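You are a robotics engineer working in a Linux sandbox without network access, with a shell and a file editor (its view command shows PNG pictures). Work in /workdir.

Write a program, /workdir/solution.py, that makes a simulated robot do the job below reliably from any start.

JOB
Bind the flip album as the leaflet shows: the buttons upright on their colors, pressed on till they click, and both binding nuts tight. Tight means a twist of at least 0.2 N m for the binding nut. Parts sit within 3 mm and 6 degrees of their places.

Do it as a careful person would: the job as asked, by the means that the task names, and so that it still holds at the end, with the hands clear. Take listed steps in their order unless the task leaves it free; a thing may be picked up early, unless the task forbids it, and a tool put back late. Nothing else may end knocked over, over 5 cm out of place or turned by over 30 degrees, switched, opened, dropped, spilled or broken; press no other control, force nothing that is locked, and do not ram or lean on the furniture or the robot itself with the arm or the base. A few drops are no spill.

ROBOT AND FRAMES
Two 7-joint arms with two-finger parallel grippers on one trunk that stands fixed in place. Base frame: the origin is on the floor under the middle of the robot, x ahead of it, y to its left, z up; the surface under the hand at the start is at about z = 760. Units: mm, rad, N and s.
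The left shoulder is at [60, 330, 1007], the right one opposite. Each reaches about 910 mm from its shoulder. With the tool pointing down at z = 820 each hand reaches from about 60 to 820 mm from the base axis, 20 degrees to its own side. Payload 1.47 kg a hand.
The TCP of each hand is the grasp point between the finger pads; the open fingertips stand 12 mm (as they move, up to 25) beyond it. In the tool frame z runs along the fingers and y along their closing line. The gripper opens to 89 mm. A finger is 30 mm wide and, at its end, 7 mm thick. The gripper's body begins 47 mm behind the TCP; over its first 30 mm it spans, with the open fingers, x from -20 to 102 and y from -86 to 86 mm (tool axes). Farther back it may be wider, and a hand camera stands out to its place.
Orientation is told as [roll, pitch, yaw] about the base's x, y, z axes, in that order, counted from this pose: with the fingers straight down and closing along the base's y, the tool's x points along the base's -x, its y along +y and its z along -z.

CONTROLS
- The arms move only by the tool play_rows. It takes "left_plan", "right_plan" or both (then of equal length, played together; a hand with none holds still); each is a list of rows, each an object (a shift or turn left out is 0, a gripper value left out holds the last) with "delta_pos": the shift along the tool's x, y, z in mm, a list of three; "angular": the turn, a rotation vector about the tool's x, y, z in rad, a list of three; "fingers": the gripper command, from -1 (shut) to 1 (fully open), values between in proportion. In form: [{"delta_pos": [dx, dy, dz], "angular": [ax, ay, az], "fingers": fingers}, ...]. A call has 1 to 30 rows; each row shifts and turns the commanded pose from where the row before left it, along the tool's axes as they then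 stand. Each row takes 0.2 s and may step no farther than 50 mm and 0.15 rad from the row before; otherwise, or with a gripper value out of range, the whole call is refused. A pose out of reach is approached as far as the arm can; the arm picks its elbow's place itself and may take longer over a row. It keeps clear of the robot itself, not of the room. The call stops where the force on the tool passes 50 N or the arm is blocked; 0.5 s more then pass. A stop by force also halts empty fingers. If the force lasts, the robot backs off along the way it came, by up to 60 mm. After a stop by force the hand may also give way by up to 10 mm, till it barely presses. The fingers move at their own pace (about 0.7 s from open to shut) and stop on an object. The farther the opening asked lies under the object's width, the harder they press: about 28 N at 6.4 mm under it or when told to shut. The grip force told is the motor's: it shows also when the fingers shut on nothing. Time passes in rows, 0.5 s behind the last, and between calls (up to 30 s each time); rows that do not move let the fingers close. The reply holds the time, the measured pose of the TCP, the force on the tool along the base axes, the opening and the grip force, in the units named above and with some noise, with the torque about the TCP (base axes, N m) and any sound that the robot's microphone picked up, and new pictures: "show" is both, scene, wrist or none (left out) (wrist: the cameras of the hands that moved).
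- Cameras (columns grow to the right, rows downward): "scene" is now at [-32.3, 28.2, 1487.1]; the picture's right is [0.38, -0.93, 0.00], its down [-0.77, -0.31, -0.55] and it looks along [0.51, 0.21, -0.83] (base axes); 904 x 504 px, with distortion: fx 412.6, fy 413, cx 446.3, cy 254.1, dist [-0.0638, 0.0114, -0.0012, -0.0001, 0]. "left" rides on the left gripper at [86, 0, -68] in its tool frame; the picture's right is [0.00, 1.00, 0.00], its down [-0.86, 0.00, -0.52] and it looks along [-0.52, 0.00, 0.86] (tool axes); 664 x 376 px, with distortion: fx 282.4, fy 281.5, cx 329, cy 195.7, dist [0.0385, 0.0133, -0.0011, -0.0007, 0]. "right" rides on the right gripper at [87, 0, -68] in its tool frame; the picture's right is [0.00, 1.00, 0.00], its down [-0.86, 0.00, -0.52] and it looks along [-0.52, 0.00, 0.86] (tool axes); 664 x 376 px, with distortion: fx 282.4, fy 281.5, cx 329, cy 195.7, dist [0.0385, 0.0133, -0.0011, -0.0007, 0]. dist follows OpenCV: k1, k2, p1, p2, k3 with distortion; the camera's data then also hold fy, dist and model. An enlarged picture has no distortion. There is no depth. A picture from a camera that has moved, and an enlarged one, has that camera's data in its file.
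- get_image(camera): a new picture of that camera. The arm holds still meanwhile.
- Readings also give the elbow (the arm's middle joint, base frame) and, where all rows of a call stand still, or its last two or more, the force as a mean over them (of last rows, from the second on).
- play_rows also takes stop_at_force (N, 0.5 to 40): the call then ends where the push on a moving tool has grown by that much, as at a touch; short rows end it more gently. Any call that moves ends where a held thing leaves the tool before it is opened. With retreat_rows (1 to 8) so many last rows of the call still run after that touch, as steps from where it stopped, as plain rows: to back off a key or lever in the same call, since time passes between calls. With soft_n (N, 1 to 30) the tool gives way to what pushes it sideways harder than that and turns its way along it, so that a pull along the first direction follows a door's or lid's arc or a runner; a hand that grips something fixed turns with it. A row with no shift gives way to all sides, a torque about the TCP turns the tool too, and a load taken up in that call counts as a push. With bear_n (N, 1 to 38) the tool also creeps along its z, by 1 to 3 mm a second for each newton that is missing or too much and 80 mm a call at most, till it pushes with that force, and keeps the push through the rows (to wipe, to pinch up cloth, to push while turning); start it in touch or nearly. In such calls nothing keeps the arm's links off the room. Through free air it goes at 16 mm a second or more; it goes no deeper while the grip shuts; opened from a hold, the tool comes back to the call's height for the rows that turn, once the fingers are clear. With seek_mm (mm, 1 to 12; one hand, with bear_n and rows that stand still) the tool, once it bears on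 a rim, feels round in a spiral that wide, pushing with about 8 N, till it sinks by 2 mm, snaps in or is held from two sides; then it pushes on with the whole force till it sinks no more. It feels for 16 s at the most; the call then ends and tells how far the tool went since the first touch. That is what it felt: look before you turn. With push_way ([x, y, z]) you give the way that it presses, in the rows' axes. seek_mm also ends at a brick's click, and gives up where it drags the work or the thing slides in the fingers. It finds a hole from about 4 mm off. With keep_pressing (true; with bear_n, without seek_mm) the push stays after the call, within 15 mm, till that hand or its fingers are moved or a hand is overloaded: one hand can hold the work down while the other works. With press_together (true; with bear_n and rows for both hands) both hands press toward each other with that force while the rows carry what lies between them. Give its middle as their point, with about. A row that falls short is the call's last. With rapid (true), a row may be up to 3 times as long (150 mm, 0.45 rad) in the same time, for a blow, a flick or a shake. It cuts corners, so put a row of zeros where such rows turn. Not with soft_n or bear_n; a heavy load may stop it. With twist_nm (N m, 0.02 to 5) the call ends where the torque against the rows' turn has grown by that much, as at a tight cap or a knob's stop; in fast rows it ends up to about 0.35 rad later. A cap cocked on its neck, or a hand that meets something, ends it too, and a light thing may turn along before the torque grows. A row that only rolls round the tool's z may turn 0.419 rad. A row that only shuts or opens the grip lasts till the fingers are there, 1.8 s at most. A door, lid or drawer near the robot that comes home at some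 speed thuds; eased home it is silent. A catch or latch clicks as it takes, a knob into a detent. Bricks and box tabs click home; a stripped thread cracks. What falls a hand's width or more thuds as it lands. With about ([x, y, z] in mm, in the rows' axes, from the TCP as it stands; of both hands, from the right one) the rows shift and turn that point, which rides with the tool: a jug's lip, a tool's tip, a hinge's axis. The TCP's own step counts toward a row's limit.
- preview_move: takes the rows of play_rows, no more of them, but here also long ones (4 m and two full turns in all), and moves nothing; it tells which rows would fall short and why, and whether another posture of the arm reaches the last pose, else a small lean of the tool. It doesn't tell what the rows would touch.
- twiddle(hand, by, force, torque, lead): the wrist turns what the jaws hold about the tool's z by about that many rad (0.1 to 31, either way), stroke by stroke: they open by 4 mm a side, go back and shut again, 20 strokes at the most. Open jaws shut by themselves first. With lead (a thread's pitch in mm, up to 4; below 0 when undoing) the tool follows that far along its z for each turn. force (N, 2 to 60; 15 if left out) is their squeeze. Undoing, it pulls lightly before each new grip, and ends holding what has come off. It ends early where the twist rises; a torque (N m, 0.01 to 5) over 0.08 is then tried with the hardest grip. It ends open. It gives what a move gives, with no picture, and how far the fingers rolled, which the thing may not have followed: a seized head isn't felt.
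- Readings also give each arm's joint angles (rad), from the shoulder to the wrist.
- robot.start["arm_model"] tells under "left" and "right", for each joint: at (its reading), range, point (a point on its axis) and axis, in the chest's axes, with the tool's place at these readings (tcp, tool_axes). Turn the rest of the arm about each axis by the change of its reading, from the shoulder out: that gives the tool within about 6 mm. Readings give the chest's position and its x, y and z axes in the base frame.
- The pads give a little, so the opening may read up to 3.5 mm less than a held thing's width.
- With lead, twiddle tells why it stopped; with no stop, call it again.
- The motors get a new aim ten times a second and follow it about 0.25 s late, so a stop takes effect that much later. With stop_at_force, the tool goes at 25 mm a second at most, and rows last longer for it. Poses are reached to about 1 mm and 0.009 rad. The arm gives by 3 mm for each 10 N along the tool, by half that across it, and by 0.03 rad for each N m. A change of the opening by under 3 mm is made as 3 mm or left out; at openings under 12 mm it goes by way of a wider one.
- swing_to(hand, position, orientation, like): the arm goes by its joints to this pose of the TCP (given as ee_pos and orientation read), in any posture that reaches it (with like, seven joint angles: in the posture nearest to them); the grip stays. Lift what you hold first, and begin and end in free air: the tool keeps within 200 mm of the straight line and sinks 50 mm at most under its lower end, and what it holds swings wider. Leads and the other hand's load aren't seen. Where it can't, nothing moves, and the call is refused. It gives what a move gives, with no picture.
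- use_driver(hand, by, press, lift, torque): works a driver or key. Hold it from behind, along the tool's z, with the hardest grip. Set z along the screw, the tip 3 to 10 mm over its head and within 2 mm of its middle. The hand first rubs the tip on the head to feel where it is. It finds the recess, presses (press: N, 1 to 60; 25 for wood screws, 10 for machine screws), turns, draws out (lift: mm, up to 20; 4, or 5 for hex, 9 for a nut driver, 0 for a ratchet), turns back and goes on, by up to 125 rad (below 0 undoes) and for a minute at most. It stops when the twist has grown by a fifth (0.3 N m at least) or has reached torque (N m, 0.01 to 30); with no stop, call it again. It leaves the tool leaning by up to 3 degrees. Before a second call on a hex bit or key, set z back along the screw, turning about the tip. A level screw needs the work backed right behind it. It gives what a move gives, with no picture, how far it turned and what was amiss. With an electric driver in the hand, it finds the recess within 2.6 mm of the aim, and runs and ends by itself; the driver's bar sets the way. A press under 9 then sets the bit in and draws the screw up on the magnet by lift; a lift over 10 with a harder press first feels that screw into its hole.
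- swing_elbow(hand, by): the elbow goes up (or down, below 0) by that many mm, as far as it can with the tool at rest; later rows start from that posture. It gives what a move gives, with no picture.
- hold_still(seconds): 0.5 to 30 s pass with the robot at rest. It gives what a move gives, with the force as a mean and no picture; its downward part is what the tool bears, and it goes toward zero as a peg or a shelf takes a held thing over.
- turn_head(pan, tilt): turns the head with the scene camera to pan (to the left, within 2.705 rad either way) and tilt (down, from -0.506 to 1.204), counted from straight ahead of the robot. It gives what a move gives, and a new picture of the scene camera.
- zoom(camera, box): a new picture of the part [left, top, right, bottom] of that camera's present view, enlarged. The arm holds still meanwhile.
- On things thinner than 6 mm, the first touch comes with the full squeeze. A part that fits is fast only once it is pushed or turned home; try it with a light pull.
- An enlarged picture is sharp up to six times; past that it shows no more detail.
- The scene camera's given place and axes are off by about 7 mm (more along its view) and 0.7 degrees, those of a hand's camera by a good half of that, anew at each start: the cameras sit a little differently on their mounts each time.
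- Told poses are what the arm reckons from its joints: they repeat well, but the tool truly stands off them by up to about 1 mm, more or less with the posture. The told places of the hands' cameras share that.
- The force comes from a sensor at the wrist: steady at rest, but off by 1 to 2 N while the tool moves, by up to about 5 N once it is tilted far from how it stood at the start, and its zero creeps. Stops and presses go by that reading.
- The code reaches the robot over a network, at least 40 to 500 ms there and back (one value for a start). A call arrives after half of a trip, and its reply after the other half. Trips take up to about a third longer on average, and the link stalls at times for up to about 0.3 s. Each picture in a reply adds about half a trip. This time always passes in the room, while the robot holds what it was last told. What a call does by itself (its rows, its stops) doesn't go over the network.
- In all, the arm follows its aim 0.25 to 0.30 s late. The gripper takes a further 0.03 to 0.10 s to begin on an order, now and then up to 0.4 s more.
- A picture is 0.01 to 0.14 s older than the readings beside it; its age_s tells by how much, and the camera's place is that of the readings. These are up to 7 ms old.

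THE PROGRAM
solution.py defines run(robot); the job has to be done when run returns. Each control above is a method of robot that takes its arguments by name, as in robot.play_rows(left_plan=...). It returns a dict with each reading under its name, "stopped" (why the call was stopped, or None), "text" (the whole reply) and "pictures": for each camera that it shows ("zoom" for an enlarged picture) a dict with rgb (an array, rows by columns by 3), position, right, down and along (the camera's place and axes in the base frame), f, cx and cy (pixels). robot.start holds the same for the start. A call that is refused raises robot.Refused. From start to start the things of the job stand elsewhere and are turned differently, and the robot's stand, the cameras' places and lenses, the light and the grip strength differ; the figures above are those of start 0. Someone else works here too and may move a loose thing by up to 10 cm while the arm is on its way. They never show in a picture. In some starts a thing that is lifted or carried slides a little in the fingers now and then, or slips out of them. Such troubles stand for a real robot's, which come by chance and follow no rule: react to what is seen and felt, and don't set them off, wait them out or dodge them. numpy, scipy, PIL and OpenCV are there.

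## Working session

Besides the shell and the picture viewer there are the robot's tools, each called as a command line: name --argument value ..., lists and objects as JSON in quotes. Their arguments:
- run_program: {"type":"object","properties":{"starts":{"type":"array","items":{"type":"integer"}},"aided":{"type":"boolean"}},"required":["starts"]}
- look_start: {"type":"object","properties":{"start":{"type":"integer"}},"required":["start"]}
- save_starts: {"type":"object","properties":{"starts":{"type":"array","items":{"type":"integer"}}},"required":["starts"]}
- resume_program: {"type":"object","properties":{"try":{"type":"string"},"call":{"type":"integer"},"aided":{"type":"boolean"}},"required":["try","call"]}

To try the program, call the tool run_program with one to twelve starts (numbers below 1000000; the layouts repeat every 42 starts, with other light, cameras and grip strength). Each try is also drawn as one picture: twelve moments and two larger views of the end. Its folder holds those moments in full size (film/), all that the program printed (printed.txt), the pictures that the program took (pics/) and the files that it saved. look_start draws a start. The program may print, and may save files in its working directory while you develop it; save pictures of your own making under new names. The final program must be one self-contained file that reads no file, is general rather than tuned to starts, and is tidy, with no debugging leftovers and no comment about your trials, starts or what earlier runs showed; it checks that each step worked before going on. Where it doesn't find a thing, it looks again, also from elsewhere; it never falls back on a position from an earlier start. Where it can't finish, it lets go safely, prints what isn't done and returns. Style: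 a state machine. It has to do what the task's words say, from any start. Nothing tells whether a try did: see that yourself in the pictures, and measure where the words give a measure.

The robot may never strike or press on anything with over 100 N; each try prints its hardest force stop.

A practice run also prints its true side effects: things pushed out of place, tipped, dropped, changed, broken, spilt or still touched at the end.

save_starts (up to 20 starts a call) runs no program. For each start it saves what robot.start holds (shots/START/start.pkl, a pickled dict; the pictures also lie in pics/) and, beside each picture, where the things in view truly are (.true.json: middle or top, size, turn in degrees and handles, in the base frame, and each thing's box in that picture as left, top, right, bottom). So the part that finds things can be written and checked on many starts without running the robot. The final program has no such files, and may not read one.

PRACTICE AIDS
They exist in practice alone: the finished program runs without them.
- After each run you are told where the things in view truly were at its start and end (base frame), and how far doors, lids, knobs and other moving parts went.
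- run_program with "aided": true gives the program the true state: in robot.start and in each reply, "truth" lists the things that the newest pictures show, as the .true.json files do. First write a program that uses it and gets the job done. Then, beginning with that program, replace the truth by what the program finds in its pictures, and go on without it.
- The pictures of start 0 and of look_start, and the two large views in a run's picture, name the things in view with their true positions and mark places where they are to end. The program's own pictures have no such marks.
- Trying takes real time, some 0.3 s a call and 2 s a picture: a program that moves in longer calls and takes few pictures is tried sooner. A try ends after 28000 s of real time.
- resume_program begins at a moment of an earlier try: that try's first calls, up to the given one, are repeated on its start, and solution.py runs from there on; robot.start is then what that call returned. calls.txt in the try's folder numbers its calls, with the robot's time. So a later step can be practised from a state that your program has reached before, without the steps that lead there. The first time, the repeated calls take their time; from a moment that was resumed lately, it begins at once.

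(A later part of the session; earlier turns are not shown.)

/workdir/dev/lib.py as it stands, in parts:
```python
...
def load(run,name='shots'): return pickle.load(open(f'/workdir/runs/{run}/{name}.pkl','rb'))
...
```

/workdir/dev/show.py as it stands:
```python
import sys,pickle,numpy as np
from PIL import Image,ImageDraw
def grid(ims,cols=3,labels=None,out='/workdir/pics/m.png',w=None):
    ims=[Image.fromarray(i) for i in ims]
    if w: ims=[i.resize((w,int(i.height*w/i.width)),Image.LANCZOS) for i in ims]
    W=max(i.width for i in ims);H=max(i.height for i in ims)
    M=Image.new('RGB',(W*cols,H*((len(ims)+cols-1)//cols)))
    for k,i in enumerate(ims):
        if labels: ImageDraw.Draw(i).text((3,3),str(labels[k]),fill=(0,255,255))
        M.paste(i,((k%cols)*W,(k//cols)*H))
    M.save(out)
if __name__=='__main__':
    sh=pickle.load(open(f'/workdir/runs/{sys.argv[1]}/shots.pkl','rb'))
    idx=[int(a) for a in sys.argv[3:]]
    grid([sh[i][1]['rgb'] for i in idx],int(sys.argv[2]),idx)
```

```bash
cd /workdir && cat src/20_view.py src/30_parts.py
```

```text
# ---------------------------------------------------------------- pictures and edge fitting

def told_camera(picture):
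    u, _, v = np.linalg.svd(np.array([picture['right'], picture['down'], picture['along']]).T)
    T = pose(picture['position'])
    T[:3, :3] = u @ v
    return T


class View:
    """A picture, free of distortion, and the pose of the camera that took it."""

    def __init__(self, picture, correction=np.eye(4)):
        self.told = told_camera(picture)
        self.camera = self.told @ correction
        self.f = picture['f']
        self.centre = np.array([picture['cx'], picture['cy']])
        self.rgb = np.ascontiguousarray(picture['rgb'])
        if picture.get('dist') is not None:
            lens = np.array([[self.f, 0, picture['cx']], [0, self.f, picture['cy']], [0, 0, 1]])
            actual = lens.copy()
            actual[1, 1] = picture.get('fy', self.f)
            self.rgb = cv2.undistort(self.rgb, actual, np.array(picture['dist'], float), None, lens)
        self.size = np.array(self.rgb.shape[1::-1])
        self.tone = toned(self.rgb, 1.0)
        self.hidden = np.zeros(self.rgb.shape[:2], np.uint8)

    def project(self, points):
        d = (np.asarray(points, float) - self.camera[:3, 3]) @ self.camera[:3, :3]
        return d[..., :2] / np.maximum(d[..., 2:], 1.0) * self.f + self.centre

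    def shows(self, uv, border=3):
        inside = np.all((uv >= border) & (uv < self.size - 1 - border), axis=-1)
        u, v = np.moveaxis(np.clip(uv, 0, self.size - 1).astype(int), -1, 0)
        return inside & (self.hidden[v, u] == 0)

    def hide(self, points):
        hull = cv2.convexHull(np.clip(self.project(points), -1e4, 1e4).astype(np.int32))
        cv2.fillConvexPoly(self.hidden, hull, 1)

    def slid(self, T, z):
        """The pose that looks the same as T but lies at height z."""
        ray = T[:3, 3] - self.camera[:3, 3]
        return shifted(T, ray * (z - T[2, 3]) / ray[2])

    def mm_per_pixel(self, point):
        return (point - self.camera[:3, 3]) @ self.camera[:3, 2] / self.f

    def flattened(self, T, half, step):
        """The plane z = 0 of T as seen from above (rows along x, columns along y), and where it shows."""
        xs, ys = (np.arange(-round(h / step), round(h / step) + 1) * step for h in half)
        uv = self.project(moved(T, np.stack(np.broadcast_arrays(xs[:, None], ys[None], 0.0), -1)))
        shrink = step / self.mm_per_pixel(T[:3, 3])
        source = cv2.GaussianBlur(self.rgb, (0, 0), 0.35 * shrink) if shrink > 1.5 else self.rgb
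        flat = cv2.remap(source, uv.astype(np.float32), None, cv2.INTER_LINEAR, borderMode=cv2.BORDER_REPLICATE)
        return flat, self.shows(uv)

    def edges(self, points, tangents, reach):
        """For each model point: the image normal, the offset along it to the best edge, whether the
        point is in sight, and how clear that edge is (0 to 1)."""
        uv = self.project(points)
        along = self.project(points + 0.01 * tangents) - uv
        along /= np.linalg.norm(along, axis=1, keepdims=True) + 1e-12
        normal = along[:, ::-1] * (1, -1)
        steps = np.arange(-reach - 1.5, reach + 1.6, 0.5)
        line = uv[:, None] + steps[None, :, None] * normal[:, None]
        profile = np.mean([cv2.remap(self.tone, (line + k * along[:, None]).astype(np.float32), None,
                                     cv2.INTER_LINEAR, borderMode=cv2.BORDER_REPLICATE)
                           for k in (-3, -1.5, 0, 1.5, 3)], axis=0)
        slope = np.linalg.norm(profile[:, 2:] - profile[:, :-2], axis=2)
        steps, middle = steps[2:-2], slope[:, 1:-1]
        peak = (middle >= slope[:, :-2]) & (middle >= slope[:, 2:]) & (middle > FAINTEST_EDGE)
        merit = peak * np.sqrt(middle) * np.exp(-(steps / reach) ** 2)
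        i, j = np.arange(len(uv)), merit.argmax(1)
        a, b, c = slope[i, j], slope[i, j + 1], slope[i, j + 2]
        offset = steps[j] + np.clip(0.25 * (a - c) / np.minimum(a - 2 * b + c, -1e-6), -0.5, 0.5)
        shown = self.shows(uv)
        return normal, offset, shown, (shown & (merit[i, j] > 0)) * b * b / (b * b + FAIR_EDGE ** 2)


def toned(rgb, blur):
    """Brightness on a scale on which edges in shadow count nearly as much as lit ones."""
    return cv2.GaussianBlur(16 * np.sqrt(rgb.astype(np.float32) + 4), (0, 0), blur)


def refine(views, outline, T, spread, reaches=(1.2, 0.8, 0.5, 0.4)):
    """Fits the pose T of an outline to the edges in the views.

    outline(view, eye) gives points and tangents in the thing's frame; spread tells how far T may be off
    (three shifts, three turns); reaches are the search widths in mm. Returns the pose and the share of
    the outline that lies on edges.
    """
    spread = np.array(spread, float)
    nudges = np.eye(6) * (0.05, 0.05, 0.05, 0.001, 0.001, 0.001)
    x = np.zeros(6)
    for reach in (*reaches, reaches[-1]):
        now = T @ pose(x[:3], x[3:])
        rows, gaps, clears, shown_count = [], [], [], 0
        for view in views:
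            points, tangents = outline(view, moved(np.linalg.inv(now), view.camera[:3, 3]))
            pixels = max(2.0, reach / view.mm_per_pixel(now[:3, 3]))
            normal, offset, shown, clear = view.edges(moved(now, points), tangents @ now[:3, :3].T, pixels)
            uv = view.project(moved(now, points))
            slopes = [((view.project(moved(T @ pose(*np.split(x + n, 2)), points)) - uv) * normal).sum(1) / n.max()
                      for n in nudges]
            rows.append(np.array(slopes).T)
            gaps.append(offset)
            clears.append(clear)
            shown_count += shown.sum()
        J, gap, clear = np.vstack(rows), np.concatenate(gaps), np.concatenate(clears)
        if clear.sum() < 8:
            return T, 0.0
        step, scale = np.zeros(6), max(0.5, pixels / 4)
        for _ in range(6):
            weight = clear / (scale ** 2 + (gap - J @ step) ** 2)
            step = np.linalg.solve(J.T @ (J * weight[:, None]) + np.diag(spread ** -2),
                                   J.T @ (gap * weight) - x / spread ** 2)
        x += step
    return T @ pose(x[:3], x[3:]), clear[np.abs(gap - J @ step) < 1.0].sum() / shown_count


def edge_field(flat, shown):
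    """Edge directions (as the cosine and sine of the doubled angle), at about equal weight for all edges."""
    tone = toned(flat, 0.7)
    dx, dy = (cv2.Sobel(tone, cv2.CV_32F, *order, scale=1 / 8) for order in ((0, 1), (1, 0)))
    weight = cv2.erode(shown.astype(np.uint8), np.ones((5, 5))) / ((dx * dx + dy * dy).sum(2) + CLEAR_EDGE ** 2)
    return [cv2.GaussianBlur((c.sum(2) * weight).astype(np.float32), (0, 0), 0.7)
            for c in (dx * dx - dy * dy, 2 * dx * dy)]


def match(field, step, outline, yaws, eye):
    """How well an outline, as it looks from eye, fits at each cell of an edge field, and at which yaw best."""
    best, best_yaw = np.full(field[0].shape, -1, np.float32), np.zeros(field[0].shape, np.float32)
    for yaw in yaws:
        spun = level(0, 0, 0, yaw)
        points, tangents = (a @ spun[:3, :3].T for a in outline(eye @ spun[:3, :3]))
        flat, ahead = ((eye + (p - eye) * eye[2] / (eye[2] - p[:, 2:]))[:, :2]
                       for p in (points, points + 0.01 * tangents))
        angle = 2 * np.arctan2(*(ahead - flat).T[::-1]) + np.pi
        cells = np.round(flat / step).astype(int)
        half = np.abs(cells).max(0)
        score = 0
        for channel, weights in zip(field, (np.cos(angle), np.sin(angle))):
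            kernel = np.zeros(2 * half + 1, np.float32)
            np.add.at(kernel, tuple((cells + half).T), weights / len(points))
            score = score + cv2.filter2D(channel, -1, kernel, borderType=cv2.BORDER_CONSTANT)
        best_yaw[score > best] = yaw
        best = np.maximum(best, score)
    return best, best_yaw


def peaks(score, step, gap, count):
    """The highest places of a map, at least gap mm apart, as (score, x, y, cell) counted from its middle."""
    score, found = score.copy(), []
    for _ in range(count):
        cell = np.unravel_index(score.argmax(), score.shape)
        found.append((float(score[cell]), *((np.array(cell) - np.array(score.shape) // 2) * step), cell))
        cv2.circle(score, (int(cell[1]), int(cell[0])), int(gap / step), -9.0, -1)
    return found


def locate(view, outline, guesses, within, yaws, spread, step=0.6, tries=3):
    """Searches round each guessed pose, in its plane, and fits the best finds. Returns pose and score."""
    finds = []
    for guess in guesses:
        eye = moved(np.linalg.inv(guess), view.camera[:3, 3])
        extent = np.max([np.abs(moved(level(0, 0, 0, yaw), outline(eye)[0])) for yaw in yaws], axis=(0, 1))
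        field = edge_field(*view.flattened(guess, extent[:2] + extent[2] + within + 2, step))
        score, yaw = match(field, step, outline, yaws, eye)
        near = tuple(slice(n // 2 - int(within / step), n // 2 + int(within / step) + 1) for n in score.shape)
        finds += [(value, guess @ level(x, y, 0, yaw[near][cell]))
                  for value, x, y, cell in peaks(score[near], step, 4 * step, 2)]
    finds.sort(key=lambda find: -find[0])
    reaches = step * np.array([2.0, 1.4, 0.9, 0.7])
    return max((refine([view], lambda _, eye: outline(eye), T, spread, reaches) for _, T in finds[:tries]),
               key=lambda fit: fit[1])


# ---------------------------------------------------------------- the kinds of parts
# A part's frame lies in the middle of its top face, with x toward the posts once it is in the album.
# Colours are shares of red, green and blue (adding up to 3) next to those of the board's wood.

class Sheet:
    """A page or the front cover."""
    round = False

    def __init__(self, name, colour, depth, marks, raised):
        self.name, self.colour, self.depth = name, np.array(colour), depth
        self.edges = joined(box(0, 0, 0, 29, 60), *(arc(POST_X, s * POST_Y, 0, 3.42) for s in (-1, 1)), marks)
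        self.body = np.vstack([block(0, 0, 29, 60, 0, -depth), *raised])
        self.rest = block(0, 0, 14, 45, -depth)

    def outline(self, eye):
        return self.edges


def page(name, colour):
    return Sheet(name, colour, 1.8, joined(box(-9, -28, 0, 16, 26), box(-9, -28, 6, 10.6, 20.6, 1.0)),
                 [block(-9, -28, 12, 22, 6), cylinder(-9.5, 27, 17, 6), block(-11, 27, 12, 22, 6)])


class Spacer:
    name, round, depth = 'spacer', False, 6.0
    body = block(0, 0, 7, 56, 0, -6)
    rest = np.vstack([block(0, s * 30, 22, 4, -6) for s in (-1, 1)])

    def outline(self, eye):
        return joined(box(0, 0, 0, 7, 56, 1.0, 1.5, eye, 6.0), *(arc(0, s * POST_Y, 0, 3.45, pitch=0.6) for s in (-1, 1)))


class Washer:
    name, round, radius, depth = 'washer', True, 8.4, 4.0
    body = cylinder(0, 0, 8.4, 0, -4)
    rest = np.vstack([cylinder(0, 0, 5.5, -4), cylinder(0, 0, 2.5, 4)])

    def outline(self, eye):
        return joined(drum(eye, 8.4, 0, -4), arc(0, 0, 0, 8.4, *facing(eye, 0, 0, 8.4)), arc(0, 0, 0, 3.45, pitch=0.7))


class Button:
    round, radius, depth = True, 11.0, 10.0
    body = cylinder(0, 0, 11, 0, -10)
    rest = np.zeros((0, 3))

    def __init__(self, name, colour, peg_y, icon):
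        self.name, self.colour, self.peg_y, self.icon = name, np.array(colour), peg_y, polygon(icon)

    def outline(self, eye):
        return drum(eye, 11, -0.8, -9.6)


class Nut:
    name, round, radius, depth = 'nut', True, 12.4, 20.0
    colour = np.array([1.42, 1.2, 0.38])
    body = np.vstack([cylinder(0, 0, 12.4, 0, -10), cylinder(0, 0, 6, -10, -20)])
    rest = np.zeros((0, 3))

    def outline(self, eye):
        return joined(drum(eye, 12.2, -0.8, -9.6), arc(0, 0, 0, 11.4, *facing(eye, 0, 0, 12.2)))


BUTTONS = [
    Button('pumpkin button', (1.63, 0.95, 0.42), 42, '0,0 1,1'),
    Button('ghost button', (0.85, 0.68, 1.47), 14, '0,0 1,1'),
    Button('cat button', (0.9, 1.36, 0.73), -14, '0,0 1,1'),
    Button('bat button', (1.26, 1.22, 0.52), -42, '0,0 1,1')]
BACK_COVER = page('back cover', (1.16, 1.04, 0.8))
SHEETS = [page('green page', (0.91, 1.37, 0.72)), page('cream page', (0.9, 0.99, 1.11)),
          page('purple page', (0.85, 0.68, 1.47)), page('orange page', (1.63, 0.97, 0.4)),
          Sheet('front cover', (0.83, 0.91, 1.26), 2.6,
                joined(*(arc(PEG_X, button.peg_y, 0, 12.42, pitch=1.5) for button in BUTTONS)),
                [cylinder(PEG_X, button.peg_y, 2.5, PEG_HEIGHT) for button in BUTTONS])]
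SPACER, WASHER, NUT = Spacer(), Washer(), Nut()

JIG = np.vstack([block(0, s * 65, 35, 4, 0.5) for s in (-1, 1)]
                + [block(r * 32, s * 58, 3, 11, 0.5) for r in (-1, 1) for s in (-1, 1)]
                + [cylinder(POST_X, s * POST_Y, 3, POST_HEIGHT) for s in (-1, 1)] + [BACK_COVER.body])


def board_outline(eye):
    return box(0, 0, 0, *BOARD_HALF, 5.0, 5.0, eye, BOARD_DEPTH)


def posts_outline(eye):
    return joined(*(edge for s in (-1, 1) for edge in (
        arc(POST_X, s * POST_Y, POST_HEIGHT, 2.0, pitch=0.5),
        flanks(eye, POST_X, s * POST_Y, POST_HEIGHT - 1.5, POST_HEIGHT - 7.5, 2.9))))


class Part:
    def __init__(self, kind, T):
        self.kind, self.pose = kind, T
```

```bash
cd /workdir && cat src/40_survey.py src/50_hand.py
```

```text
# ---------------------------------------------------------------- finding the board and the parts

Sighting = namedtuple('Sighting', 'score kind pose view')


def find_board(view):
    """The board's pose in a wide picture, or None."""
    middle = view.slid(view.camera @ level(0, 0, 1), BOARD_Z)
    T, score = locate(view, board_outline, [level(*middle[:3, 3])], 400, np.radians(np.arange(-20, 21)),
                      (10, 10, 10, 0.012, 0.012, 0.02), step=5.0)
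    return T if score > 0.75 else None


class Chart:
    """What one view shows of the board's surroundings, seen from above in the plane of the parts' tops."""
    STEP = 1.25

    def __init__(self, view, board, middle, half):
        self.view, self.board = view, board
        self.frame = board @ level(*middle, 11)
        self.eye = moved(np.linalg.inv(self.frame), view.camera[:3, 3])
        flat, self.shown = view.flattened(self.frame, half, self.STEP)
        self.field = edge_field(flat, self.shown)
        bare, shown = view.flattened(board, np.array(BOARD_HALF) - 5, 4.0)
        self.wood = np.median(bare[shown], axis=0) + 4
        self.colour, self.light = self.coloured(flat)

    def coloured(self, rgb):
        share = (rgb + 4.0) / self.wood
        return share / share.mean(-1, keepdims=True), share.mean(-1)

    def matches(self, outline, yaws, count, gap):
        score, yaw = match(self.field, self.STEP, outline, yaws, self.eye)
        return [self.frame @ level(x, y, 0, yaw[cell]) for value, x, y, cell in peaks(score, self.STEP, gap, count)
                if value > 0.25]

    def fitted(self, kind, guesses):
        T, score = locate(self.view, kind.outline, guesses, 3, np.radians([-2, 0, 2]), (2, 2, 3, 0.02, 0.02, 0.03))
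        return Sighting(score * self.view.shows(self.view.project(moved(T, kind.body[::20]))).mean(), kind, T, self.view)

    def sheets(self, kinds, yaws):
        for T in self.matches(lambda _: box(0, 0, 0, 29, 60), yaws, 4, 40):
            for guess in (T, T @ level(0, 0, 0, np.pi)):
                band = self.view.flattened(guess @ level(POST_X, 0, 0), (6, 30), 2.0)[0]
                colour = self.coloured(np.median(band, axis=(0, 1)))[0]
                kind = min([BACK_COVER, *SHEETS], key=lambda kind: np.linalg.norm(kind.colour - colour))
                if kind in kinds:
                    yield self.fitted(kind, [guess])

    def spacers(self, yaws):
        for T in self.matches(SPACER.outline, yaws, 7, 12):
            strip = self.view.flattened(T, (3, 50), 2.0)[0]
            if self.coloured(np.percentile(strip, 75, axis=(0, 1)))[1] < 0.6:
                yield self.fitted(SPACER, [self.view.slid(T, T[2, 3] + 4)])

    def blobs(self):
        """The places of strongly coloured round patches."""
        vivid = (np.linalg.norm(self.colour - 1, axis=2) > 0.3) & (self.light > 0.15) & self.shown
        patch = cv2.getStructuringElement(cv2.MORPH_ELLIPSE, (2 * round(11 / self.STEP) + 1,) * 2)
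        share = cv2.filter2D(vivid.astype(np.float32), -1, patch / patch.sum())
        return [self.frame @ level(x, y, 0) for value, x, y, _ in peaks(share, self.STEP, 19, 10) if value > 0.35]


def fit_board(views, board):
    """Fits the board's rim against the dark table."""
    spread, tones = (10, 10, 10, 0.012, 0.012, 0.02), [view.tone for view in views]
    for view in views:
        view.tone = toned(np.minimum(view.rgb, 0.25 * np.percentile(view.rgb, 85, axis=(0, 1))), 1.0)
    board, _ = refine(views, lambda _, eye: board_outline(eye), board, spread, (10, 8, 6, 4, 2))
    for view, tone in zip(views, tones):
        view.tone = tone
    return refine(views, lambda _, eye: board_outline(eye), board, spread, (1.5, 1.0))


# ---------------------------------------------------------------- the robot

def fingertip(opening):
    """How far the fingertips stand beyond the TCP."""
    return np.sqrt(55 ** 2 - (opening / 2 - 9) ** 2) - 30.04


def finger_outline(opening):
    """The fingers' edges that the hand camera sees, in the tool frame."""
    z, edges = fingertip(opening) - 0.18 * ((opening - 20) / 69) ** 2, []
    for s in (-1, 1):
        y = s * (opening / 2 + 0.06)
        edges += [line((14.6, y + s * 2.5, z - 0.33), (14.6, y + s * 6, z - 0.33), 0.5),
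                  line((16, y + s * 6.85, z - 3), (16, y + s * 6.85, z - 13), 0.7),
                  line((-11, y, z - 0.53), (11, y, z - 0.53), 1.0),
                  line((-14.86, y, z - 6), (-14.86, y, z - 32), 1.0),
                  line((7.66, y + s * 13.87, z - 5.19), (7.66, y + s * 13.87, z - 14.19), 0.7),
                  line((7.66, y + s * 8, z - 3.19), (7.66, y + s * 10.5, z - 3.19), 0.4)]
    return joined(*edges)


def gripper_body(width, opening):
    """Points on the gripper's underside, in the tool frame, as it goes from opening to width."""
    z, inner, outer = fingertip(width), width / 2, opening / 2
    side = np.vstack([
        lattice(span(-15.5, 15.5, 2.5), span(inner + 0.5, outer + 6.8, 2.5), [z]),
        lattice([-15.5, 15.5], [inner + 0.5, outer + 6.8], span(z - 4, z - 40, 4)),
        lattice(span(-8, 8, 4), [outer + 10.5, outer + 14], [z - 5]),
        *(lattice(span(-15, 15, 5), span(outer + near, outer + far, 5), [z - rise])
          for near, far, rise in ((0, 20, 41), (20, 32, 50), (32, 53, 60)))])
    return np.vstack([side, side * (1, -1, 1), lattice(span(-28, 28, 6), span(-54, 54, 6), [-47]),
                      lattice(span(30, 104, 6), span(-30, 30, 6), [-55]),
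                      lattice([-50, 50, 104], [-50, 50], [-100])])


def tool_at(place, yaw, lean=(0, 0, 0)):
    return pose(place, lean) @ level(0, 0, 0, yaw) @ DOWN


def heading(tool):
    return yaw_of(tool @ DOWN)


class Link:
    """The robot's controls; keeps the latest readings."""

    def __init__(self, robot):
        self.robot, self.now = robot, dict(robot.start)
        self.lenses = dict(robot.start['pictures'])

    def call(self, control, **arguments):
        reply = getattr(self.robot, control)(**arguments)
        self.now.update(reply)
        return reply

    def zoom(self, camera, camera_pose, points):
        """An enlarged picture of the part of a camera's view that holds these points."""
        lens = self.lenses[camera]
        size = np.array(lens['rgb'].shape[1::-1])
        d = moved(np.linalg.inv(camera_pose), points)
        ray = np.clip(d[:, :2] / np.maximum(d[:, 2:], 1.0), -1.5, 1.5)
        uv = ray * (1 + lens['dist'][0] * (ray * ray).sum(1, keepdims=True)) * lens['f'] + (lens['cx'], lens['cy'])
        extent = size * np.clip((np.ptp(uv, axis=0) / size).max(), 1 / 6, 1)
        corner = np.clip((uv.min(0) + uv.max(0) - extent) / 2, 0, size - extent)
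        return self.call('zoom', camera=camera, box=[int(v) for v in (*corner, *(corner + extent))])['pictures']['zoom']


class Hand:
    """One arm with its gripper and camera."""

    def __init__(self, link, name):
        self.link, self.name = link, name
        self.side = 1 if name == 'left' else -1
        self.shoulder = SHOULDER * (1, self.side, 1)
        self.aim = self.pose
        self.parked = False
        self.correction = None
        self.mount = pose(CAMERA_PLACE[name], (0, -CAMERA_TILT, 0)) @ level(0, 0, 0, np.pi / 2)

    def reading(self, name):
        return self.link.now[f'{self.name}_{name}']

    @property
    def pose(self):
        return pose(self.reading('ee_pos'), Rotation.from_euler('xyz', self.reading('orientation')).as_rotvec()) @ DOWN

    @property
    def opening(self):
        return self.reading('gripper_width')

    def bearing(self, tool):
        wrist = moved(tool, (0, 0, -WRIST_LENGTH)) - self.shoulder
        return np.arctan2(wrist[1], wrist[0])

    def roll(self, tool):
        """Where the last joint stands in its range at this pose, counted like the yaw."""
        return wrapped(heading(tool) + np.pi - self.bearing(tool))

    def present_roll(self):
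        joint = self.side * self.reading('joint angles')[6]
        return joint + wrapped(self.roll(self.aim) - joint)

    def reaches(self, tool):
        wrist = (moved(tool, (0, 0, -WRIST_LENGTH)) - self.shoulder) @ tool[:3, :3]
        return (np.hypot(np.hypot(*wrist[:2]) - SHOULDER_OFFSET, wrist[2]) <= ARM_LENGTH
                and abs(self.roll(tool)) <= MAX_ROLL)

    def way(self, goal, step=40.0, turn=None):
        """Poses on the straight way to goal; the hand turns the way round that its last joint allows."""
        if turn is None:
            turn = self.roll(goal) - self.present_roll() + wrapped(self.bearing(goal) - self.bearing(self.aim))
        shift, lean = goal[:3, 3] - self.aim[:3, 3], lean_of(self.aim @ DOWN)
        tip = lean_of(goal @ DOWN) - lean
        n = int(max(np.linalg.norm(shift) / step, np.hypot(turn, np.linalg.norm(tip)) / 0.135)) + 1
        return [tool_at(self.aim[:3, 3] + t * shift, heading(self.aim) + t * turn, lean + t * tip)
                for t in np.arange(1, n + 1) / n]

    def play(self, poses, opening=None, **options):
        """Moves through the poses. Returns why the move was stopped, or None."""
        for first in range(0, len(poses), 30):
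            rows = []
            for goal in poses[first:first + 30]:
                step, self.aim = np.linalg.inv(self.aim) @ goal, goal
                rows.append({'delta_pos': step[:3, 3].tolist(), 'angular': turn_of(step).tolist()})
            if opening is not None:
                rows[0]['fingers'] = float(np.clip(2 * opening / FULL_OPENING - 1, -1, 1))
            self.parked = False
            stopped = self.link.call('play_rows', **{f'{self.name}_plan': rows}, **options)['stopped']
            miss = np.linalg.inv(self.aim) @ self.pose
            if stopped or np.linalg.norm(miss[:3, 3]) > 6 or np.linalg.norm(turn_of(miss)) > 0.06:
                self.aim = self.pose
                return stopped or 'the arm fell short'
        self.aim = self.aim @ pose(0.5 * miss[:3, 3], 0.5 * turn_of(miss))
        return None

    def go(self, goal, step=40.0, opening=None, **options):
        return self.play(self.way(goal, step), opening, **options)

    def grip(self, opening):
        self.link.call('play_rows', **{f'{self.name}_plan': [
            {'fingers': float(np.clip(2 * opening / FULL_OPENING - 1, -1, 1))}]})

    def park(self):
        if not self.parked:
            goal = tool_at(PARK * (1, self.side, 1), 0)
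            roll = np.clip(self.present_roll(), -2.0, 2.0)
            self.go(tool_at(goal[:3, 3], roll - np.pi + self.bearing(goal)))
            self.parked = True

    def view(self, points):
        """An enlarged picture of these points; the view also tells the tool's pose at that moment."""
        picture = self.link.zoom(self.name, self.pose @ self.mount @ self.correction, points)
        view = View(picture, self.correction)
        view.tool = view.told @ np.linalg.inv(self.mount)
        return view

    def calibrate(self):
        """Finds how the camera truly sits on the hand from the look of the fingers; returns the fit's score."""
        self.correction, views = np.eye(4), []
        for opening in (FULL_OPENING, 50, 20):
            self.grip(opening)
            outline = finger_outline(self.opening)
            points = np.vstack([outline[0] + margin for margin in (-9, 9)])
            views.append(self.view(moved(self.pose, points)))
            views[-1].outline, views[-1].camera = outline, self.mount
        seen, score = refine(views, lambda view, _: view.outline, np.eye(4), (4, 4, 4, 0.005, 0.005, 0.005),
                             (8, 7, 6, 4, 2.5, 1.5, 0.8, 0.5))
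        self.correction = np.linalg.inv(seen @ self.mount) @ self.mount
        return score
```

```bash
cd /workdir && cat dev/lib.py dev/g1.py
```

```text
import sys,pickle,glob,time; sys.path.insert(0,'/workdir/dev')
import numpy as np, cv2
from scipy.spatial.transform import Rotation
from scipy import ndimage
from show import grid
np.set_printoptions(precision=2,suppress=True,linewidth=200)
FAINTEST_EDGE=0.8; FAIR_EDGE=3.0; CLEAR_EDGE=5.0
for f in sorted(glob.glob('/workdir/src/[0-9]*.py')): exec(compile(open(f).read(),f,'exec'))
def load(run,name='shots'): return pickle.load(open(f'/workdir/runs/{run}/{name}.pkl','rb'))
def draw(view,T,outline,im=None,col=(0,255,255),gam=0.7):
    im=(255*(view.rgb/255.)**gam).astype(np.uint8) if im is None else im
    P,_=outline(view,moved(np.linalg.inv(T),view.camera[:3,3]))
    for u,v in view.project(moved(T,P)):
        if abs(u)<1e4 and abs(v)<1e4: cv2.circle(im,(int(u*16),int(v*16)),14,col,-1,cv2.LINE_AA,4)
    return im
def desc(T): return f'{T[:3,3]} yaw {np.degrees(yaw_of(T)):.1f} lean {np.degrees(lean_of(T)[:2])}'
_t=np.arcsin(0.5175)
MOUNT0=pose((86.55,0,-67.5)); MOUNT0[:3,:3]=np.array([[0,1,0],[-np.cos(_t),0,-np.sin(_t)],[-np.sin(_t),0,np.cos(_t)]]).T
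def gridded(v,T,half,res,step=10,gam=0.7):
    im=(255*(v.flattened(T,half,res)[0]/255.)**gam).astype(np.uint8)[::-1,::-1].copy(); ov=im.copy(); H,W=im.shape[:2]
    for x in range(-int(half[0]//step)*step,int(half[0])+1,step):
        r=int(round(H//2-x/res)); cv2.line(ov,(0,r),(W,r),(0,255,255),1); cv2.putText(im,str(x),(0,r),0,0.4,(255,255,255))
    for y in range(-int(half[1]//step)*step,int(half[1])+1,step):
        r=int(round(W//2-y/res)); cv2.line(ov,(r,0),(r,H),(0,255,255),1); cv2.putText(im,str(y),(r,12),0,0.4,(255,255,255))
    return cv2.addWeighted(im,0.75,ov,0.25,0)
def C0():
    e=np.load('/workdir/dev/e0.npy'); M=MOUNT0.copy(); M[:3,3]=np.array([86.6,0,-67])+e[:3]+[0,0,1.25]; M[:3,:3]=cv2.Rodrigues(e[3:6])[0]@M[:3,:3]
    N=MOUNT0.copy(); N[:3,3]=[86.6,0,-67]
    return np.linalg.inv(N)@M
import pickle
def run(robot):
    L=Link(robot); H={n:Hand(L,n) for n in('left','right')}; out={'looks':[],'cal':{}}; truth={}
    def tr():
        for t in L.now.get('truth') or []: truth[t['name'],tuple(np.round(np.array(t['centre'])/20))]=t
    for h in H.values(): h.park(); print(h.name,'parked',h.present_roll(),h.side*h.reading('joint angles')[6],h.reading('elbow'))
    p=L.call('get_image',camera='scene')['pictures']['scene']; v=View(p); B=find_board(v); tr()
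    ps=[L.zoom('scene',v.camera,moved(B@level(0,y,0),lattice([-150,160],[-150,150],[0]))) for y in(-315,-105,105,315)]
    out['head']=[p]+ps
    out['leaflet']=L.zoom('scene',v.camera,moved(B,[[160,-70,0],[160,240,0],[250,-70,240],[250,240,240]]))
    vs=[View(x) for x in ps]; T,q=fit_board(vs,B); B=level(*T[:2,3],BOARD_Z,yaw_of(T))
    big=[t for t in truth.values() if 'page' in t['name'] or 'cover' in t['name']]
    c=[t for t in big if t['name']=='purple album page'][0]['centre']; B=level(c[0]+52,c[1]+165,766); out['B']=B
    C=[]
    for v,y in zip(vs,(-315,-105,105,315)):
        v.camera=B@np.linalg.inv(T)@v.camera
        for t in big: v.hide(moved(level(*t['centre'][:2],777),lattice([-31,31],[-62,62],[-9,2])))
        v.hide(moved(B,lattice([-31,31],[-62,62],[15])))
        for b in Chart(v,B,(0,y),(145,140)).blobs():
            b=v.slid(b,772)
            if all(apart(b,c)>12 for c in C): C.append(b)
    print(len(C),'candidates'); C.append(B@level(0,0,40)); C.sort(key=lambda c:c[1,3]); cur=None
    for c in C:
        for h in (H['left'],H['right']):
            G=[tool_at((*c[:2,3],LOOK_Z),a)@level(-20,0,0) for a in np.radians([90,-90,45,-45,0] if (c[0,3]-B[0,3])>60 else [90,-90,180,0])]
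            G=[g for g in G if h.reaches(g)]
            if G: break
        else: print('no reach',c[:3,3]); continue
        if cur is not h:
            if cur: cur.park()
            cur=h; r=h.go(tool_at((B[0,3]-40,B[1,3]+(0 if h.side>0 else -250),LOOK_Z+10),h.side*np.pi/2))
            if h.correction is None: print('cal',h.name,r,h.calibrate(),h.correction[:3,3]); out['cal'][h.name]=h.correction
        for g in (G[0],G[-1]):
            mid=tool_at((min(g[0,3],B[0,3]+40),g[1,3],LOOK_Z),heading(g))
            r=h.go(mid,opening=70),h.go(g); w=30 if c[2,3]<790 else 70
            pic=L.zoom(h.name,h.pose@h.mount@h.correction,moved(c,lattice([-w,w],[-w,w],[0]))); tr()
            out['looks'].append((h.name,c,pic,{k:v for k,v in L.now.items() if k.startswith(h.name)}))
            print(h.name,r,np.round(np.linalg.inv(g)@h.pose,1)[:3,3],'cam',np.round(np.linalg.inv(h.pose)@told_camera(pic)@np.linalg.inv(h.mount),2)[:3,3],'roll',round(h.present_roll(),2),h.side*h.reading('joint angles')[6],h.reading('elbow')[2])
    for i in range(3):
        L.call('hold_still',seconds=0.5); print(h.reading('ee_pos'),h.reading('orientation')); v=h.view(moved(c,lattice([-w,w],[-w,w],[0]))); print('  ',h.reading('ee_pos'),np.round(v.tool[:3,3],2))
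    out['truth']=list(truth.values()); pickle.dump(out,open('data.pkl','wb'))
```

View /workdir/start0/pics/000_scene.png

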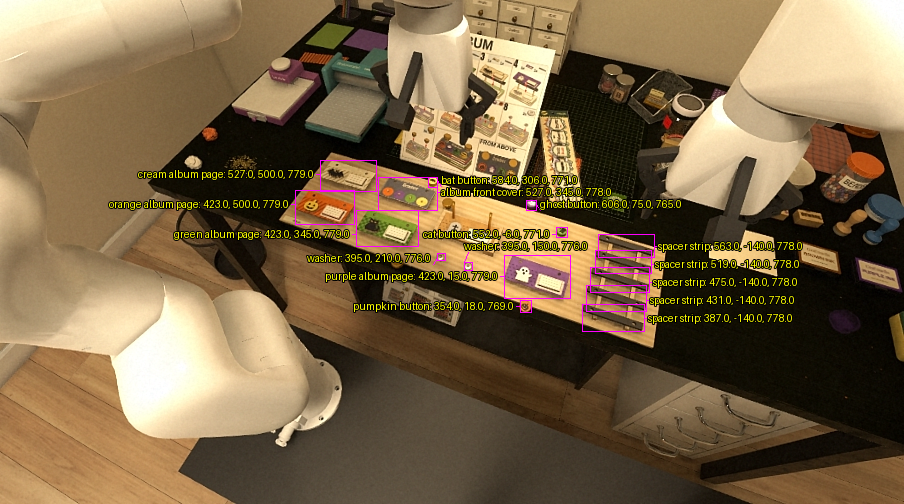

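```bash
cd /workdir && cat dev/show.py dev/s4.py dev/tt.py dev/phys.py dev/phys4.py dev/base.py; python -c "
import pickle
d=pickle.load(open('runs/015_start0/data.pkl','rb'))
for t in d['truth']: print(t)
"; ls runs/015_start0 runs/015_start0/pics | head -40
```

```text
import sys,pickle,numpy as np
from PIL import Image,ImageDraw
def grid(ims,cols=3,labels=None,out='/workdir/pics/m.png',w=None):
    ims=[Image.fromarray(i) for i in ims]
    if w: ims=[i.resize((w,int(i.height*w/i.width)),Image.LANCZOS) for i in ims]
    W=max(i.width for i in ims);H=max(i.height for i in ims)
    M=Image.new('RGB',(W*cols,H*((len(ims)+cols-1)//cols)))
    for k,i in enumerate(ims):
        if labels: ImageDraw.Draw(i).text((3,3),str(labels[k]),fill=(0,255,255))
        M.paste(i,((k%cols)*W,(k//cols)*H))
    M.save(out)
if __name__=='__main__':
    sh=pickle.load(open(f'/workdir/runs/{sys.argv[1]}/shots.pkl','rb'))
    idx=[int(a) for a in sys.argv[3:]]
    grid([sh[i][1]['rgb'] for i in idx],int(sys.argv[2]),idx)
from lib import *
import copy
ims=[]
for s in range(10):
    sh=load(f'005_start{s}'); tr=load(f'005_start{s}','truth'); t0=time.time()
    B=find_board(View(sh[0][1])); vs=[View(x[1]) for x in sh[1:]]
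    ds=[copy.copy(v) for v in vs]
    for d in ds: d.tone=cv2.GaussianBlur(toned(np.minimum(d.rgb,0.25*np.percentile(d.rgb,75,axis=(0,1)))),(0,0),1.0)
    T,q=refine(ds,lambda _,e:board_outline(e),B,(10,10,10,.012,.012,.02),(10,8,6,4,2))
    T,q=refine(vs,lambda _,e:board_outline(e),T,(10,10,10,.012,.012,.02),(1.5,1))
    c=[t for t in tr if t['name']=='purple album page'][0]['centre']; B=level(c[0]+52,c[1]+165,766)
    D=B@np.linalg.inv(T)
    for v in vs: v.camera=D@v.camera
    pickle.dump((vs,B),open(f'/tmp/head{s}.pkl','wb'))
    print(s,round(q,2),desc(np.linalg.inv(B)@T))
    for v in vs:
        for t in tr:
            if 'page' in t['name'] or 'cover' in t['name']: v.hide(moved(level(*t['centre'][:2],777),lattice([-31,31],[-62,62],[-9,2])))
        v.hide(moved(B,lattice([-31,31],[-62,62],[15])))
    chs=[Chart(v,B,(0,y),(160,200)) for v,y in zip(vs,(-270,0,270))]
    for k in [*BUTTONS,NUT]:
        f=sorted([b for ch in chs for b in ch.blobs(k.colour,k.radius,3)],key=lambda b:-b[0]); g=[]
        for v,T in f:
            if all(apart(T,U)>12 for _,U in g): g.append((v,T))
        tt=[np.array(t['centre'][:2])-B[:2,3] for t in tr if t['name']==k.name]
        print('   ',k.name,*tt,'|',*[f'{v:.2f} {np.round(T[:2,3]-B[:2,3])}' for v,T in g[:4]])
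import json,glob,pickle,numpy as np
for s in range(20):
    th={}
    for f in glob.glob(f'/workdir/shots/{s}/pics/*.true.json'):
        for t in json.load(open(f))['things']:
            th[(t['name'],tuple(t['centre']))]=t
    th=list(th.values())
    sp=[t for t in th if t['name']=='purple album page']
    ref=None
    for n,c in(('purple album page',(423,15)),('green album page',(423,345)),('album front cover',(527,345)),('orange album page',(423,500))):
        a=[t for t in th if t['name']==n]
        if a: ref=np.array(a[0]['centre'][:2])-c; break
    print(s,'off',ref, ' | '.join(f"{t['name'][:5]} {t['centre'][0]-ref[0]-475:.0f},{t['centre'][1]-ref[1]-180:.0f},{t['centre'][2]:.0f} t{t['tilt']}" for t in th if 'butt' in t['name'] or 'nut' in t['name']))
    print('     ',' '.join(f"{t['name'][:3]}({t['centre'][0]-ref[0]-475:.0f},{t['centre'][1]-ref[1]-180:.0f},{t['yaw']:.0f})" for t in sorted(th,key=lambda t:t['name']) if not('butt' in t['name'] or 'nut' in t['name'] or 'spac' in t['name'])))
def tip(w): return 12+np.sqrt(55**2-(w/2-9)**2)-42.04
class C(B):
    def __init__(s,robot):
        B.__init__(s,robot); s.aim={h:B.pose(s,h) for h in('left','right')}
    def pose(s,h): return s.aim[h]
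    def move(s,h,p,R=None,step=40,fingers=None,**k):
        R=s.aim[h][1] if R is None else R
        rows=s.rows(h,p,R,step,fingers=fingers)
        while rows:
            s.play(h,rows[:30],**k); rows=rows[30:]
        s.aim[h]=(np.array(p,float),R)
        if s.last['stopped'] or 'bear_n' in k: s.aim[h]=(B.pose(s,h)[0],R)
        s.say(h,'move',np.round(p,1))
        if k: print('   TEXT',s.last['text'].replace('\n',' | ')[:260], [ (a,s.last[a]) for a in s.last if 'sound' in a])
    def z(s,h,z,**k):
        p=s.aim[h][0].copy(); p[2]=z; s.move(h,p,**k)
    def pick(s,h,xy,ztip,w,op,yaw=np.pi/2,R=None):
        R=ori(yaw) if R is None else R
        P=np.array([xy[0],xy[1],ztip])-R[:,2]*tip(w)
        s.z(h,885); s.move(h,[P[0],P[1],885],R,fingers=op/44.5-1)
        s.move(h,P-R[:,2]*25); s.move(h,P,step=10); s.grip(h,w-7); s.move(h,P-R[:,2]*15,step=10); s.z(h,885)
    def put(s,h,xy,ztip,w,op,yaw=np.pi/2,F=8,above=845):
        s.move(h,[xy[0],xy[1],885],ori(yaw)); s.z(h,above+tip(w)); s.zoom(h,[130,130,530,356])
        s.z(h,ztip+tip(w)-3,step=4,stop_at_force=F); s.zoom(h,[130,130,530,356])
        s.grip(h,op); s.z(h,885)
def run(robot):
    b=C(robot); h='left'
    b.move('right',[330,-540,1060],ori(0))
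    top=782.1
    for k,pg in enumerate([(423,345),(527,500),(423,15),(423,500),(527,345)]):
        print('--- spacer',k)
        b.pick(h,(387+44*k,-140),776,14,26); b.put(h,(495,180),top+1,14,18); top+=6
        print('--- page',k)
        b.pick(h,pg,771.5,58,70); b.put(h,(475,180),top-3.5,58,66,above=840); top+=3
    b.zoom(h,[130,50,530,276])
    b.save()
def run(robot):
    b=C(robot); B.say=lambda *a:None
    things=[dict(t) for t in robot.start['truth']]
    pickle.dump(things,open('truth.pkl','wb'))
    b.move('right',[330,-540,1060],ori(0)); b.move('left',[330,540,1060],ori(0))
    def see(h,name,near):
        r=robot.play_rows(**{h+'_plan':[{}]},show='wrist'); b.last=r
        c=[t for t in r['truth'] if t['name']==name]
        if not c: return None
        return min(c,key=lambda t:np.linalg.norm(np.array(t['centre'])-near))
    cur=None
    things.sort(key=lambda t:-t['centre'][1])
    for t in things:
        n=t['name']; c=np.array(t['centre'])
        if t['tilt']>3: continue
        h='left' if c[1]>0 else 'right'; sg=1 if h=='left' else -1
        if cur and cur!=h: b.z(cur,950); b.move(cur,[330,-540*sg,1060],ori(0))
        if cur!=h: b.move(h,[c[0],c[1],950],ori(sg*1.57))
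        cur=h
        w,op,zt={'spac':(14,26,776),'wash':(16.8,28,774.5)}.get(n[:4],(22,32,c[2]-2) if 'button' in n else (58,68,773))
        if 'button' in n and (c[2]<768): zt=767
        R=ori(sg*np.pi/2)
        b.move(h,[c[0],c[1],885],R,fingers=op/44.5-1)
        u=see(h,n,c)
        if u is None or np.linalg.norm(np.array(u['centre'])-c)>1.5:
            print('MOVED',n,c,u and (u['centre'],u['yaw'],u['tilt']),b.last['t']); b.img(h); continue
        P=np.array([c[0],c[1],zt+tip(w)]); b.move(h,P+[0,0,20]); b.move(h,P,step=10,stop_at_force=6)
        if b.last['stopped']:
            u=see(h,n,c); print('blocked',n,c,u and u['centre']); b.z(h,885); continue
        b.grip(h,w-7); w0=b.last[h+'_gripper_width']; p0=B.pose(b,h)[0]
        log=[]; bad=False
        for k,q in enumerate([P+[0,0,15],[P[0],P[1],885],[P[0]-60,P[1]+100*sg,885],[P[0],P[1],885],P+[0,0,12]]):
            b.move(h,q); 
            if b.last['stopped']: print('   STOP',b.last['stopped'][:150])
            if k in(1,3) or b.last['stopped']:
                u=see(h,n,c+B.pose(b,h)[0]-p0)
                d=None if u is None else np.round(np.array(u['centre'])-c-(B.pose(b,h)[0]-p0),1)
                log.append((k,d,u and u['yaw']-t['yaw'],u and u['tilt'],b.last[h+'_gripper_width']))
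                if d is None or np.abs(d).max()>1.6 or abs(u['yaw']-t['yaw'])>2 or u['tilt']>2: bad=True
                if b.last[h+'_gripper_width']<w-3: break
        if bad: print('SLIP',n,b.last['t'],log,b.last.get('heard')); b.img(h)
        if b.last[h+'_gripper_width']>w-3: b.move(h,P,step=3,stop_at_force=4)
        b.grip(h,op); b.z(h,885)
    b.save()
import numpy as np, cv2, pickle, time
from scipy.spatial.transform import Rotation as Rot
DOWN=np.diag([-1.,1.,-1.])
def ori(yaw=0.,pitch=0.,roll=0.):
    return Rot.from_euler('xyz',[roll,pitch,yaw]).as_matrix()@DOWN
class B:
    def __init__(s,robot):
        s.r=robot; s.last=robot.start; s.shots=[]
    def pose(s,h):
        return np.array(s.last[h+'_ee_pos']), Rot.from_euler('xyz',s.last[h+'_orientation']).as_matrix()@DOWN
    def rows(s,h,p,R,step=40,turn=0.14,fingers=None):
        p0,R0=s.pose(h); p=np.array(p,float)
        R=R0 if R is None else R
        rv=Rot.from_matrix(R0.T@R).as_rotvec()
        n=max(1,int(np.ceil(max(np.linalg.norm(p-p0)/step,np.linalg.norm(rv)/turn))))
        out=[]
        for i in range(n):
            Ri=R0@Rot.from_rotvec(rv*i/n).as_matrix()
            row={'delta_pos':(Ri.T@(p-p0)/n).tolist(),'angular':(rv/n).tolist()}
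            if fingers is not None: row['fingers']=fingers
            out.append(row)
        return out
    def play(s,h,rows,**k):
        s.last=s.r.play_rows(**{h+'_plan':rows},**k); return s.last
    def move(s,h,p,R=None,step=40,fingers=None,**k):
        rows=s.rows(h,p,R,step,fingers=fingers)
        while rows:
            s.play(h,rows[:30],**k); rows=rows[30:]
        s.say(h,'move',np.round(p,1))
    def say(s,h,*a):
        l=s.last
        print(l['t'],h,*a,'->',l[h+'_ee_pos'],l[h+'_orientation'],'F',l[h+'_ft_force'],'T',l[h+'_torque'],'w',l[h+'_gripper_width'],l[h+'_grasp_force'],l['stopped'])
    def grip(s,h,mm):
        s.play(h,[{'fingers':float(np.clip(mm/89*2-1,-1,1))}]); s.say(h,'grip',mm)
    def img(s,cam):
        r=s.r.get_image(camera=cam); p=r['pictures'][cam]; s.shots.append((cam,p,dict((k,v) for k,v in s.last.items() if k not in('pictures',)))); return p
    def zoom(s,cam,box):
        r=s.r.zoom(camera=cam,box=[int(b) for b in box]); p=r['pictures']['zoom']; s.shots.append((cam,p,dict((k,v) for k,v in s.last.items() if k not in('pictures',)))); return p
    def save(s):
        pickle.dump(s.shots,open('shots.pkl','wb'))
def proj(pic,P):
    d=np.asarray(P,float)-pic['position']
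    z=d@pic['along']; x=d@pic['right']/z; y=d@pic['down']/z
    if 'dist' in pic:
        k1,k2,p1,p2,k3=pic['dist']; r2=x*x+y*y; g=1+k1*r2+k2*r2*r2+k3*r2**3
        x,y=x*g+2*p1*x*y+p2*(r2+2*x*x), y*g+p1*(r2+2*y*y)+2*p2*x*y
    return np.stack([pic['f']*x+pic['cx'],pic.get('fy',pic['f'])*y+pic['cy']],-1)
def zoom_at(b,cam,pic,P,mm):
    u,v=proj(pic,P); z=(np.array(P)-pic['position'])@pic['along']; w=pic['f']*mm/z/2; H,W=pic['rgb'].shape[:2]; h=w*H/W
    return b.zoom(cam,[max(0,u-w),max(0,v-h),min(W,u+w),min(H,v+h)])
def look(b,h,P,yaw,alpha=22,D=160,mm=160,pitch=0.):
    R=ori(yaw)@Rot.from_rotvec([0,pitch,0]).as_matrix(); a=np.radians(alpha)
    d=R@np.array([-np.sin(a),0,np.cos(a)])
    cam=np.array(P,float)-D*d
    b.move(h,cam-R@np.array([86,0,-68.]),R)
    p=b.img(h)
    return p,zoom_at(b,h,p,P,mm)
{'name': 'spacer strip', 'centre': [387.0, -140.0, 778.0], 'size': [112.0, 14.0, 6.0], 'yaw': -90.0, 'tilt': 0, 'foot_top_z': [775.0, 781.0]}
{'name': 'green album page', 'centre': [423.0, 345.0, 779.0], 'size': [120.0, 58.0, 8.0], 'yaw': -90.0, 'tilt': 0, 'foot_top_z': [775.0, 783.0]}
{'name': 'spacer strip', 'centre': [431.0, -140.0, 778.0], 'size': [112.0, 14.0, 6.0], 'yaw': -90.0, 'tilt': 0, 'foot_top_z': [775.0, 781.0]}
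{'name': 'cream album page', 'centre': [527.0, 500.0, 779.0], 'size': [120.0, 58.0, 8.0], 'yaw': -90.0, 'tilt': 0, 'foot_top_z': [775.0, 783.0]}
{'name': 'spacer strip', 'centre': [475.0, -140.0, 778.0], 'size': [112.0, 14.0, 6.0], 'yaw': -90.0, 'tilt': 0, 'foot_top_z': [775.0, 781.0]}
{'name': 'purple album page', 'centre': [423.0, 15.0, 779.0], 'size': [120.0, 58.0, 8.0], 'yaw': -90.0, 'tilt': 0, 'foot_top_z': [775.0, 783.0]}
{'name': 'spacer strip', 'centre': [519.0, -140.0, 778.0], 'size': [112.0, 14.0, 6.0], 'yaw': -90.0, 'tilt': 0, 'foot_top_z': [775.0, 781.0]}
{'name': 'orange album page', 'centre': [423.0, 500.0, 779.0], 'size': [120.0, 58.0, 8.0], 'yaw': -90.0, 'tilt': 0, 'foot_top_z': [775.0, 783.0]}
{'name': 'spacer strip', 'centre': [563.0, -140.0, 778.0], 'size': [112.0, 14.0, 6.0], 'yaw': -90.0, 'tilt': 0, 'foot_top_z': [775.0, 781.0]}
{'name': 'album front cover', 'centre': [527.0, 345.0, 778.0], 'size': [120.0, 58.0, 7.0], 'yaw': -90.0, 'tilt': 0, 'foot_top_z': [775.0, 782.0]}
{'name': 'washer', 'centre': [395.0, 210.0, 776.0], 'size': [17.0, 17.0, 4.0], 'yaw': -90.0, 'tilt': 0, 'foot_top_z': [774.0, 778.0]}
{'name': 'washer', 'centre': [395.0, 150.0, 776.0], 'size': [17.0, 17.0, 4.0], 'yaw': -90.0, 'tilt': 0, 'foot_top_z': [774.0, 778.0]}
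{'name': 'pumpkin button', 'centre': [354.0, 18.0, 769.0], 'size': [22.0, 22.0, 10.0], 'yaw': -111.0, 'tilt': 26, 'foot_top_z': [758.0, 780.0]}
{'name': 'ghost button', 'centre': [606.0, 75.0, 765.0], 'size': [22.0, 22.0, 10.0], 'yaw': 5.0, 'tilt': 0, 'foot_top_z': [760.0, 770.0]}
{'name': 'cat button', 'centre': [552.0, -6.0, 771.0], 'size': [22.0, 22.0, 10.0], 'yaw': 70.0, 'tilt': 0, 'foot_top_z': [766.0, 776.0]}
{'name': 'bat button', 'centre': [584.0, 306.0, 771.0], 'size': [22.0, 22.0, 10.0], 'yaw': 86.0, 'tilt': 0, 'foot_top_z': [766.0, 776.0]}
runs/015_start0:
calls.txt
data.pkl
film
film.png
pics
printed.txt
solution.py

runs/015_start0/pics:
000_left.json
000_left.png
000_right.json
000_right.png
000_scene.json
000_scene.png
004_scene.json
004_scene.png
005_zoom.json
005_zoom.png
006_zoom.json
006_zoom.png
007_zoom.json
007_zoom.png
008_zoom.json
008_zoom.png
009_zoom.json
009_zoom.png
013_zoom.json
013_zoom.png
015_zoom.json
015_zoom.png
017_zoom.json
017_zoom.png
021_zoom.json
021_zoom.png
025_zoom.json
025_zoom.png
028_zoom.json
028_zoom.png
```

```bash
cd /workdir && cat > dev/u1.py <<'E'
from lib import *
for s in (0,1,2,3,5,6,7,9,11,12,13,17):
    d=load(f'015_start{s}','data'); B=d['B']
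    print(s,B[:2,3],len(d['looks']),' | '.join(f"{t['name'][:5]} {t['centre'][0]-B[0,3]:.0f},{t['centre'][1]-B[1,3]:.0f},{t['centre'][2]:.0f} y{t['yaw']:.0f} t{t['tilt']}" for t in d['truth'] if 'butt' in t['name'] or 'nut' in t['name']))
print(set(t['name'] for t in d['truth']))
d=load('015_start1','data')
grid([l[2]['rgb'] for l in d['looks']][:16],4,[f'{i} {l[0]} {np.round(l[1][:3,3]-d["B"][:3,3])}' for i,l in enumerate(d['looks'])],w=400)
E
cd dev && python u1.py
```

```text
0 [475. 180.] 22 pumpk -121,-162,769 y-111 t26 | ghost 131,-105,765 y5 t0 | cat b 77,-186,771 y70 t0 | bat b 109,126,771 y86 t0
1 [475. 180.] 26 pumpk 33,-107,771 y131 t0 | ghost 107,-200,771 y95 t0 | cat b 126,-78,768 y57 t18 | bat b 118,-137,770 y-15 t36
2 [475.  80.] 20 pumpk 134,-119,765 y-71 t0 | ghost -120,-25,769 y27 t27 | cat b 42,-144,771 y171 t0 | bat b 120,124,769 y8 t26
3 [425. 230.] 22 pumpk 42,-137,771 y-131 t0 | ghost 118,-142,770 y115 t36 | cat b 122,20,768 y-12 t22 | bat b 80,41,771 y57 t0
5 [625.  80.] 10 pumpk -122,-273,768 y-24 t23 | ghost 100,-77,771 y40 t0 | cat b 7,-116,771 y-51 t0 | bat b 130,-380,765 y-137 t0
6 [525. 180.] 24 pumpk 45,-183,771 y-147 t0 | ghost -2,-409,769 y67 t30 | cat b -106,-232,771 y-81 t0 | bat b 6,-80,771 y104 t0
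7 [575. -20.] 18 pumpk 119,-161,770 y145 t31 | ghost -118,-142,770 y45 t35 | cat b 10,-192,771 y28 t0 | bat b 119,-89,770 y-102 t31
9 [425. 180.] 22 pumpk 133,-145,765 y62 t0 | ghost 127,43,765 y-33 t0 | cat b 63,-59,771 y103 t0 | bat b 110,-218,771 y-3 t0
11 [425. 180.] 16 pumpk -3,-422,765 y179 t0 | ghost 76,18,771 y64 t0 | cat b -121,-48,769 y-1 t24 | bat b 6,-176,771 y59 t0
12 [575. 180.] 22 pumpk -119,-165,770 y104 t33 | ghost -51,-67,771 y122 t0 | cat b 17,-217,771 y17 t0 | bat b 119,-235,769 y151 t31
13 [625. 130.] 20 pumpk -123,70,768 y111 t22 | ghost 40,-176,771 y-105 t0 | cat b -68,-69,771 y-39 t0 | bat b -121,-316,769 y167 t24
17 [625.  80.] 14 pumpk 132,-334,765 y-123 t0 | ghost 46,-410,769 y-83 t26 | cat b 20,-183,771 y23 t0 | bat b 18,-233,771 y-133 t0
{'pumpkin button', 'washer', 'spacer strip', 'album front cover', 'orange album page', 'cream album page', 'purple album page', 'ghost button', 'bat button', 'cat button', 'green album page'}
```

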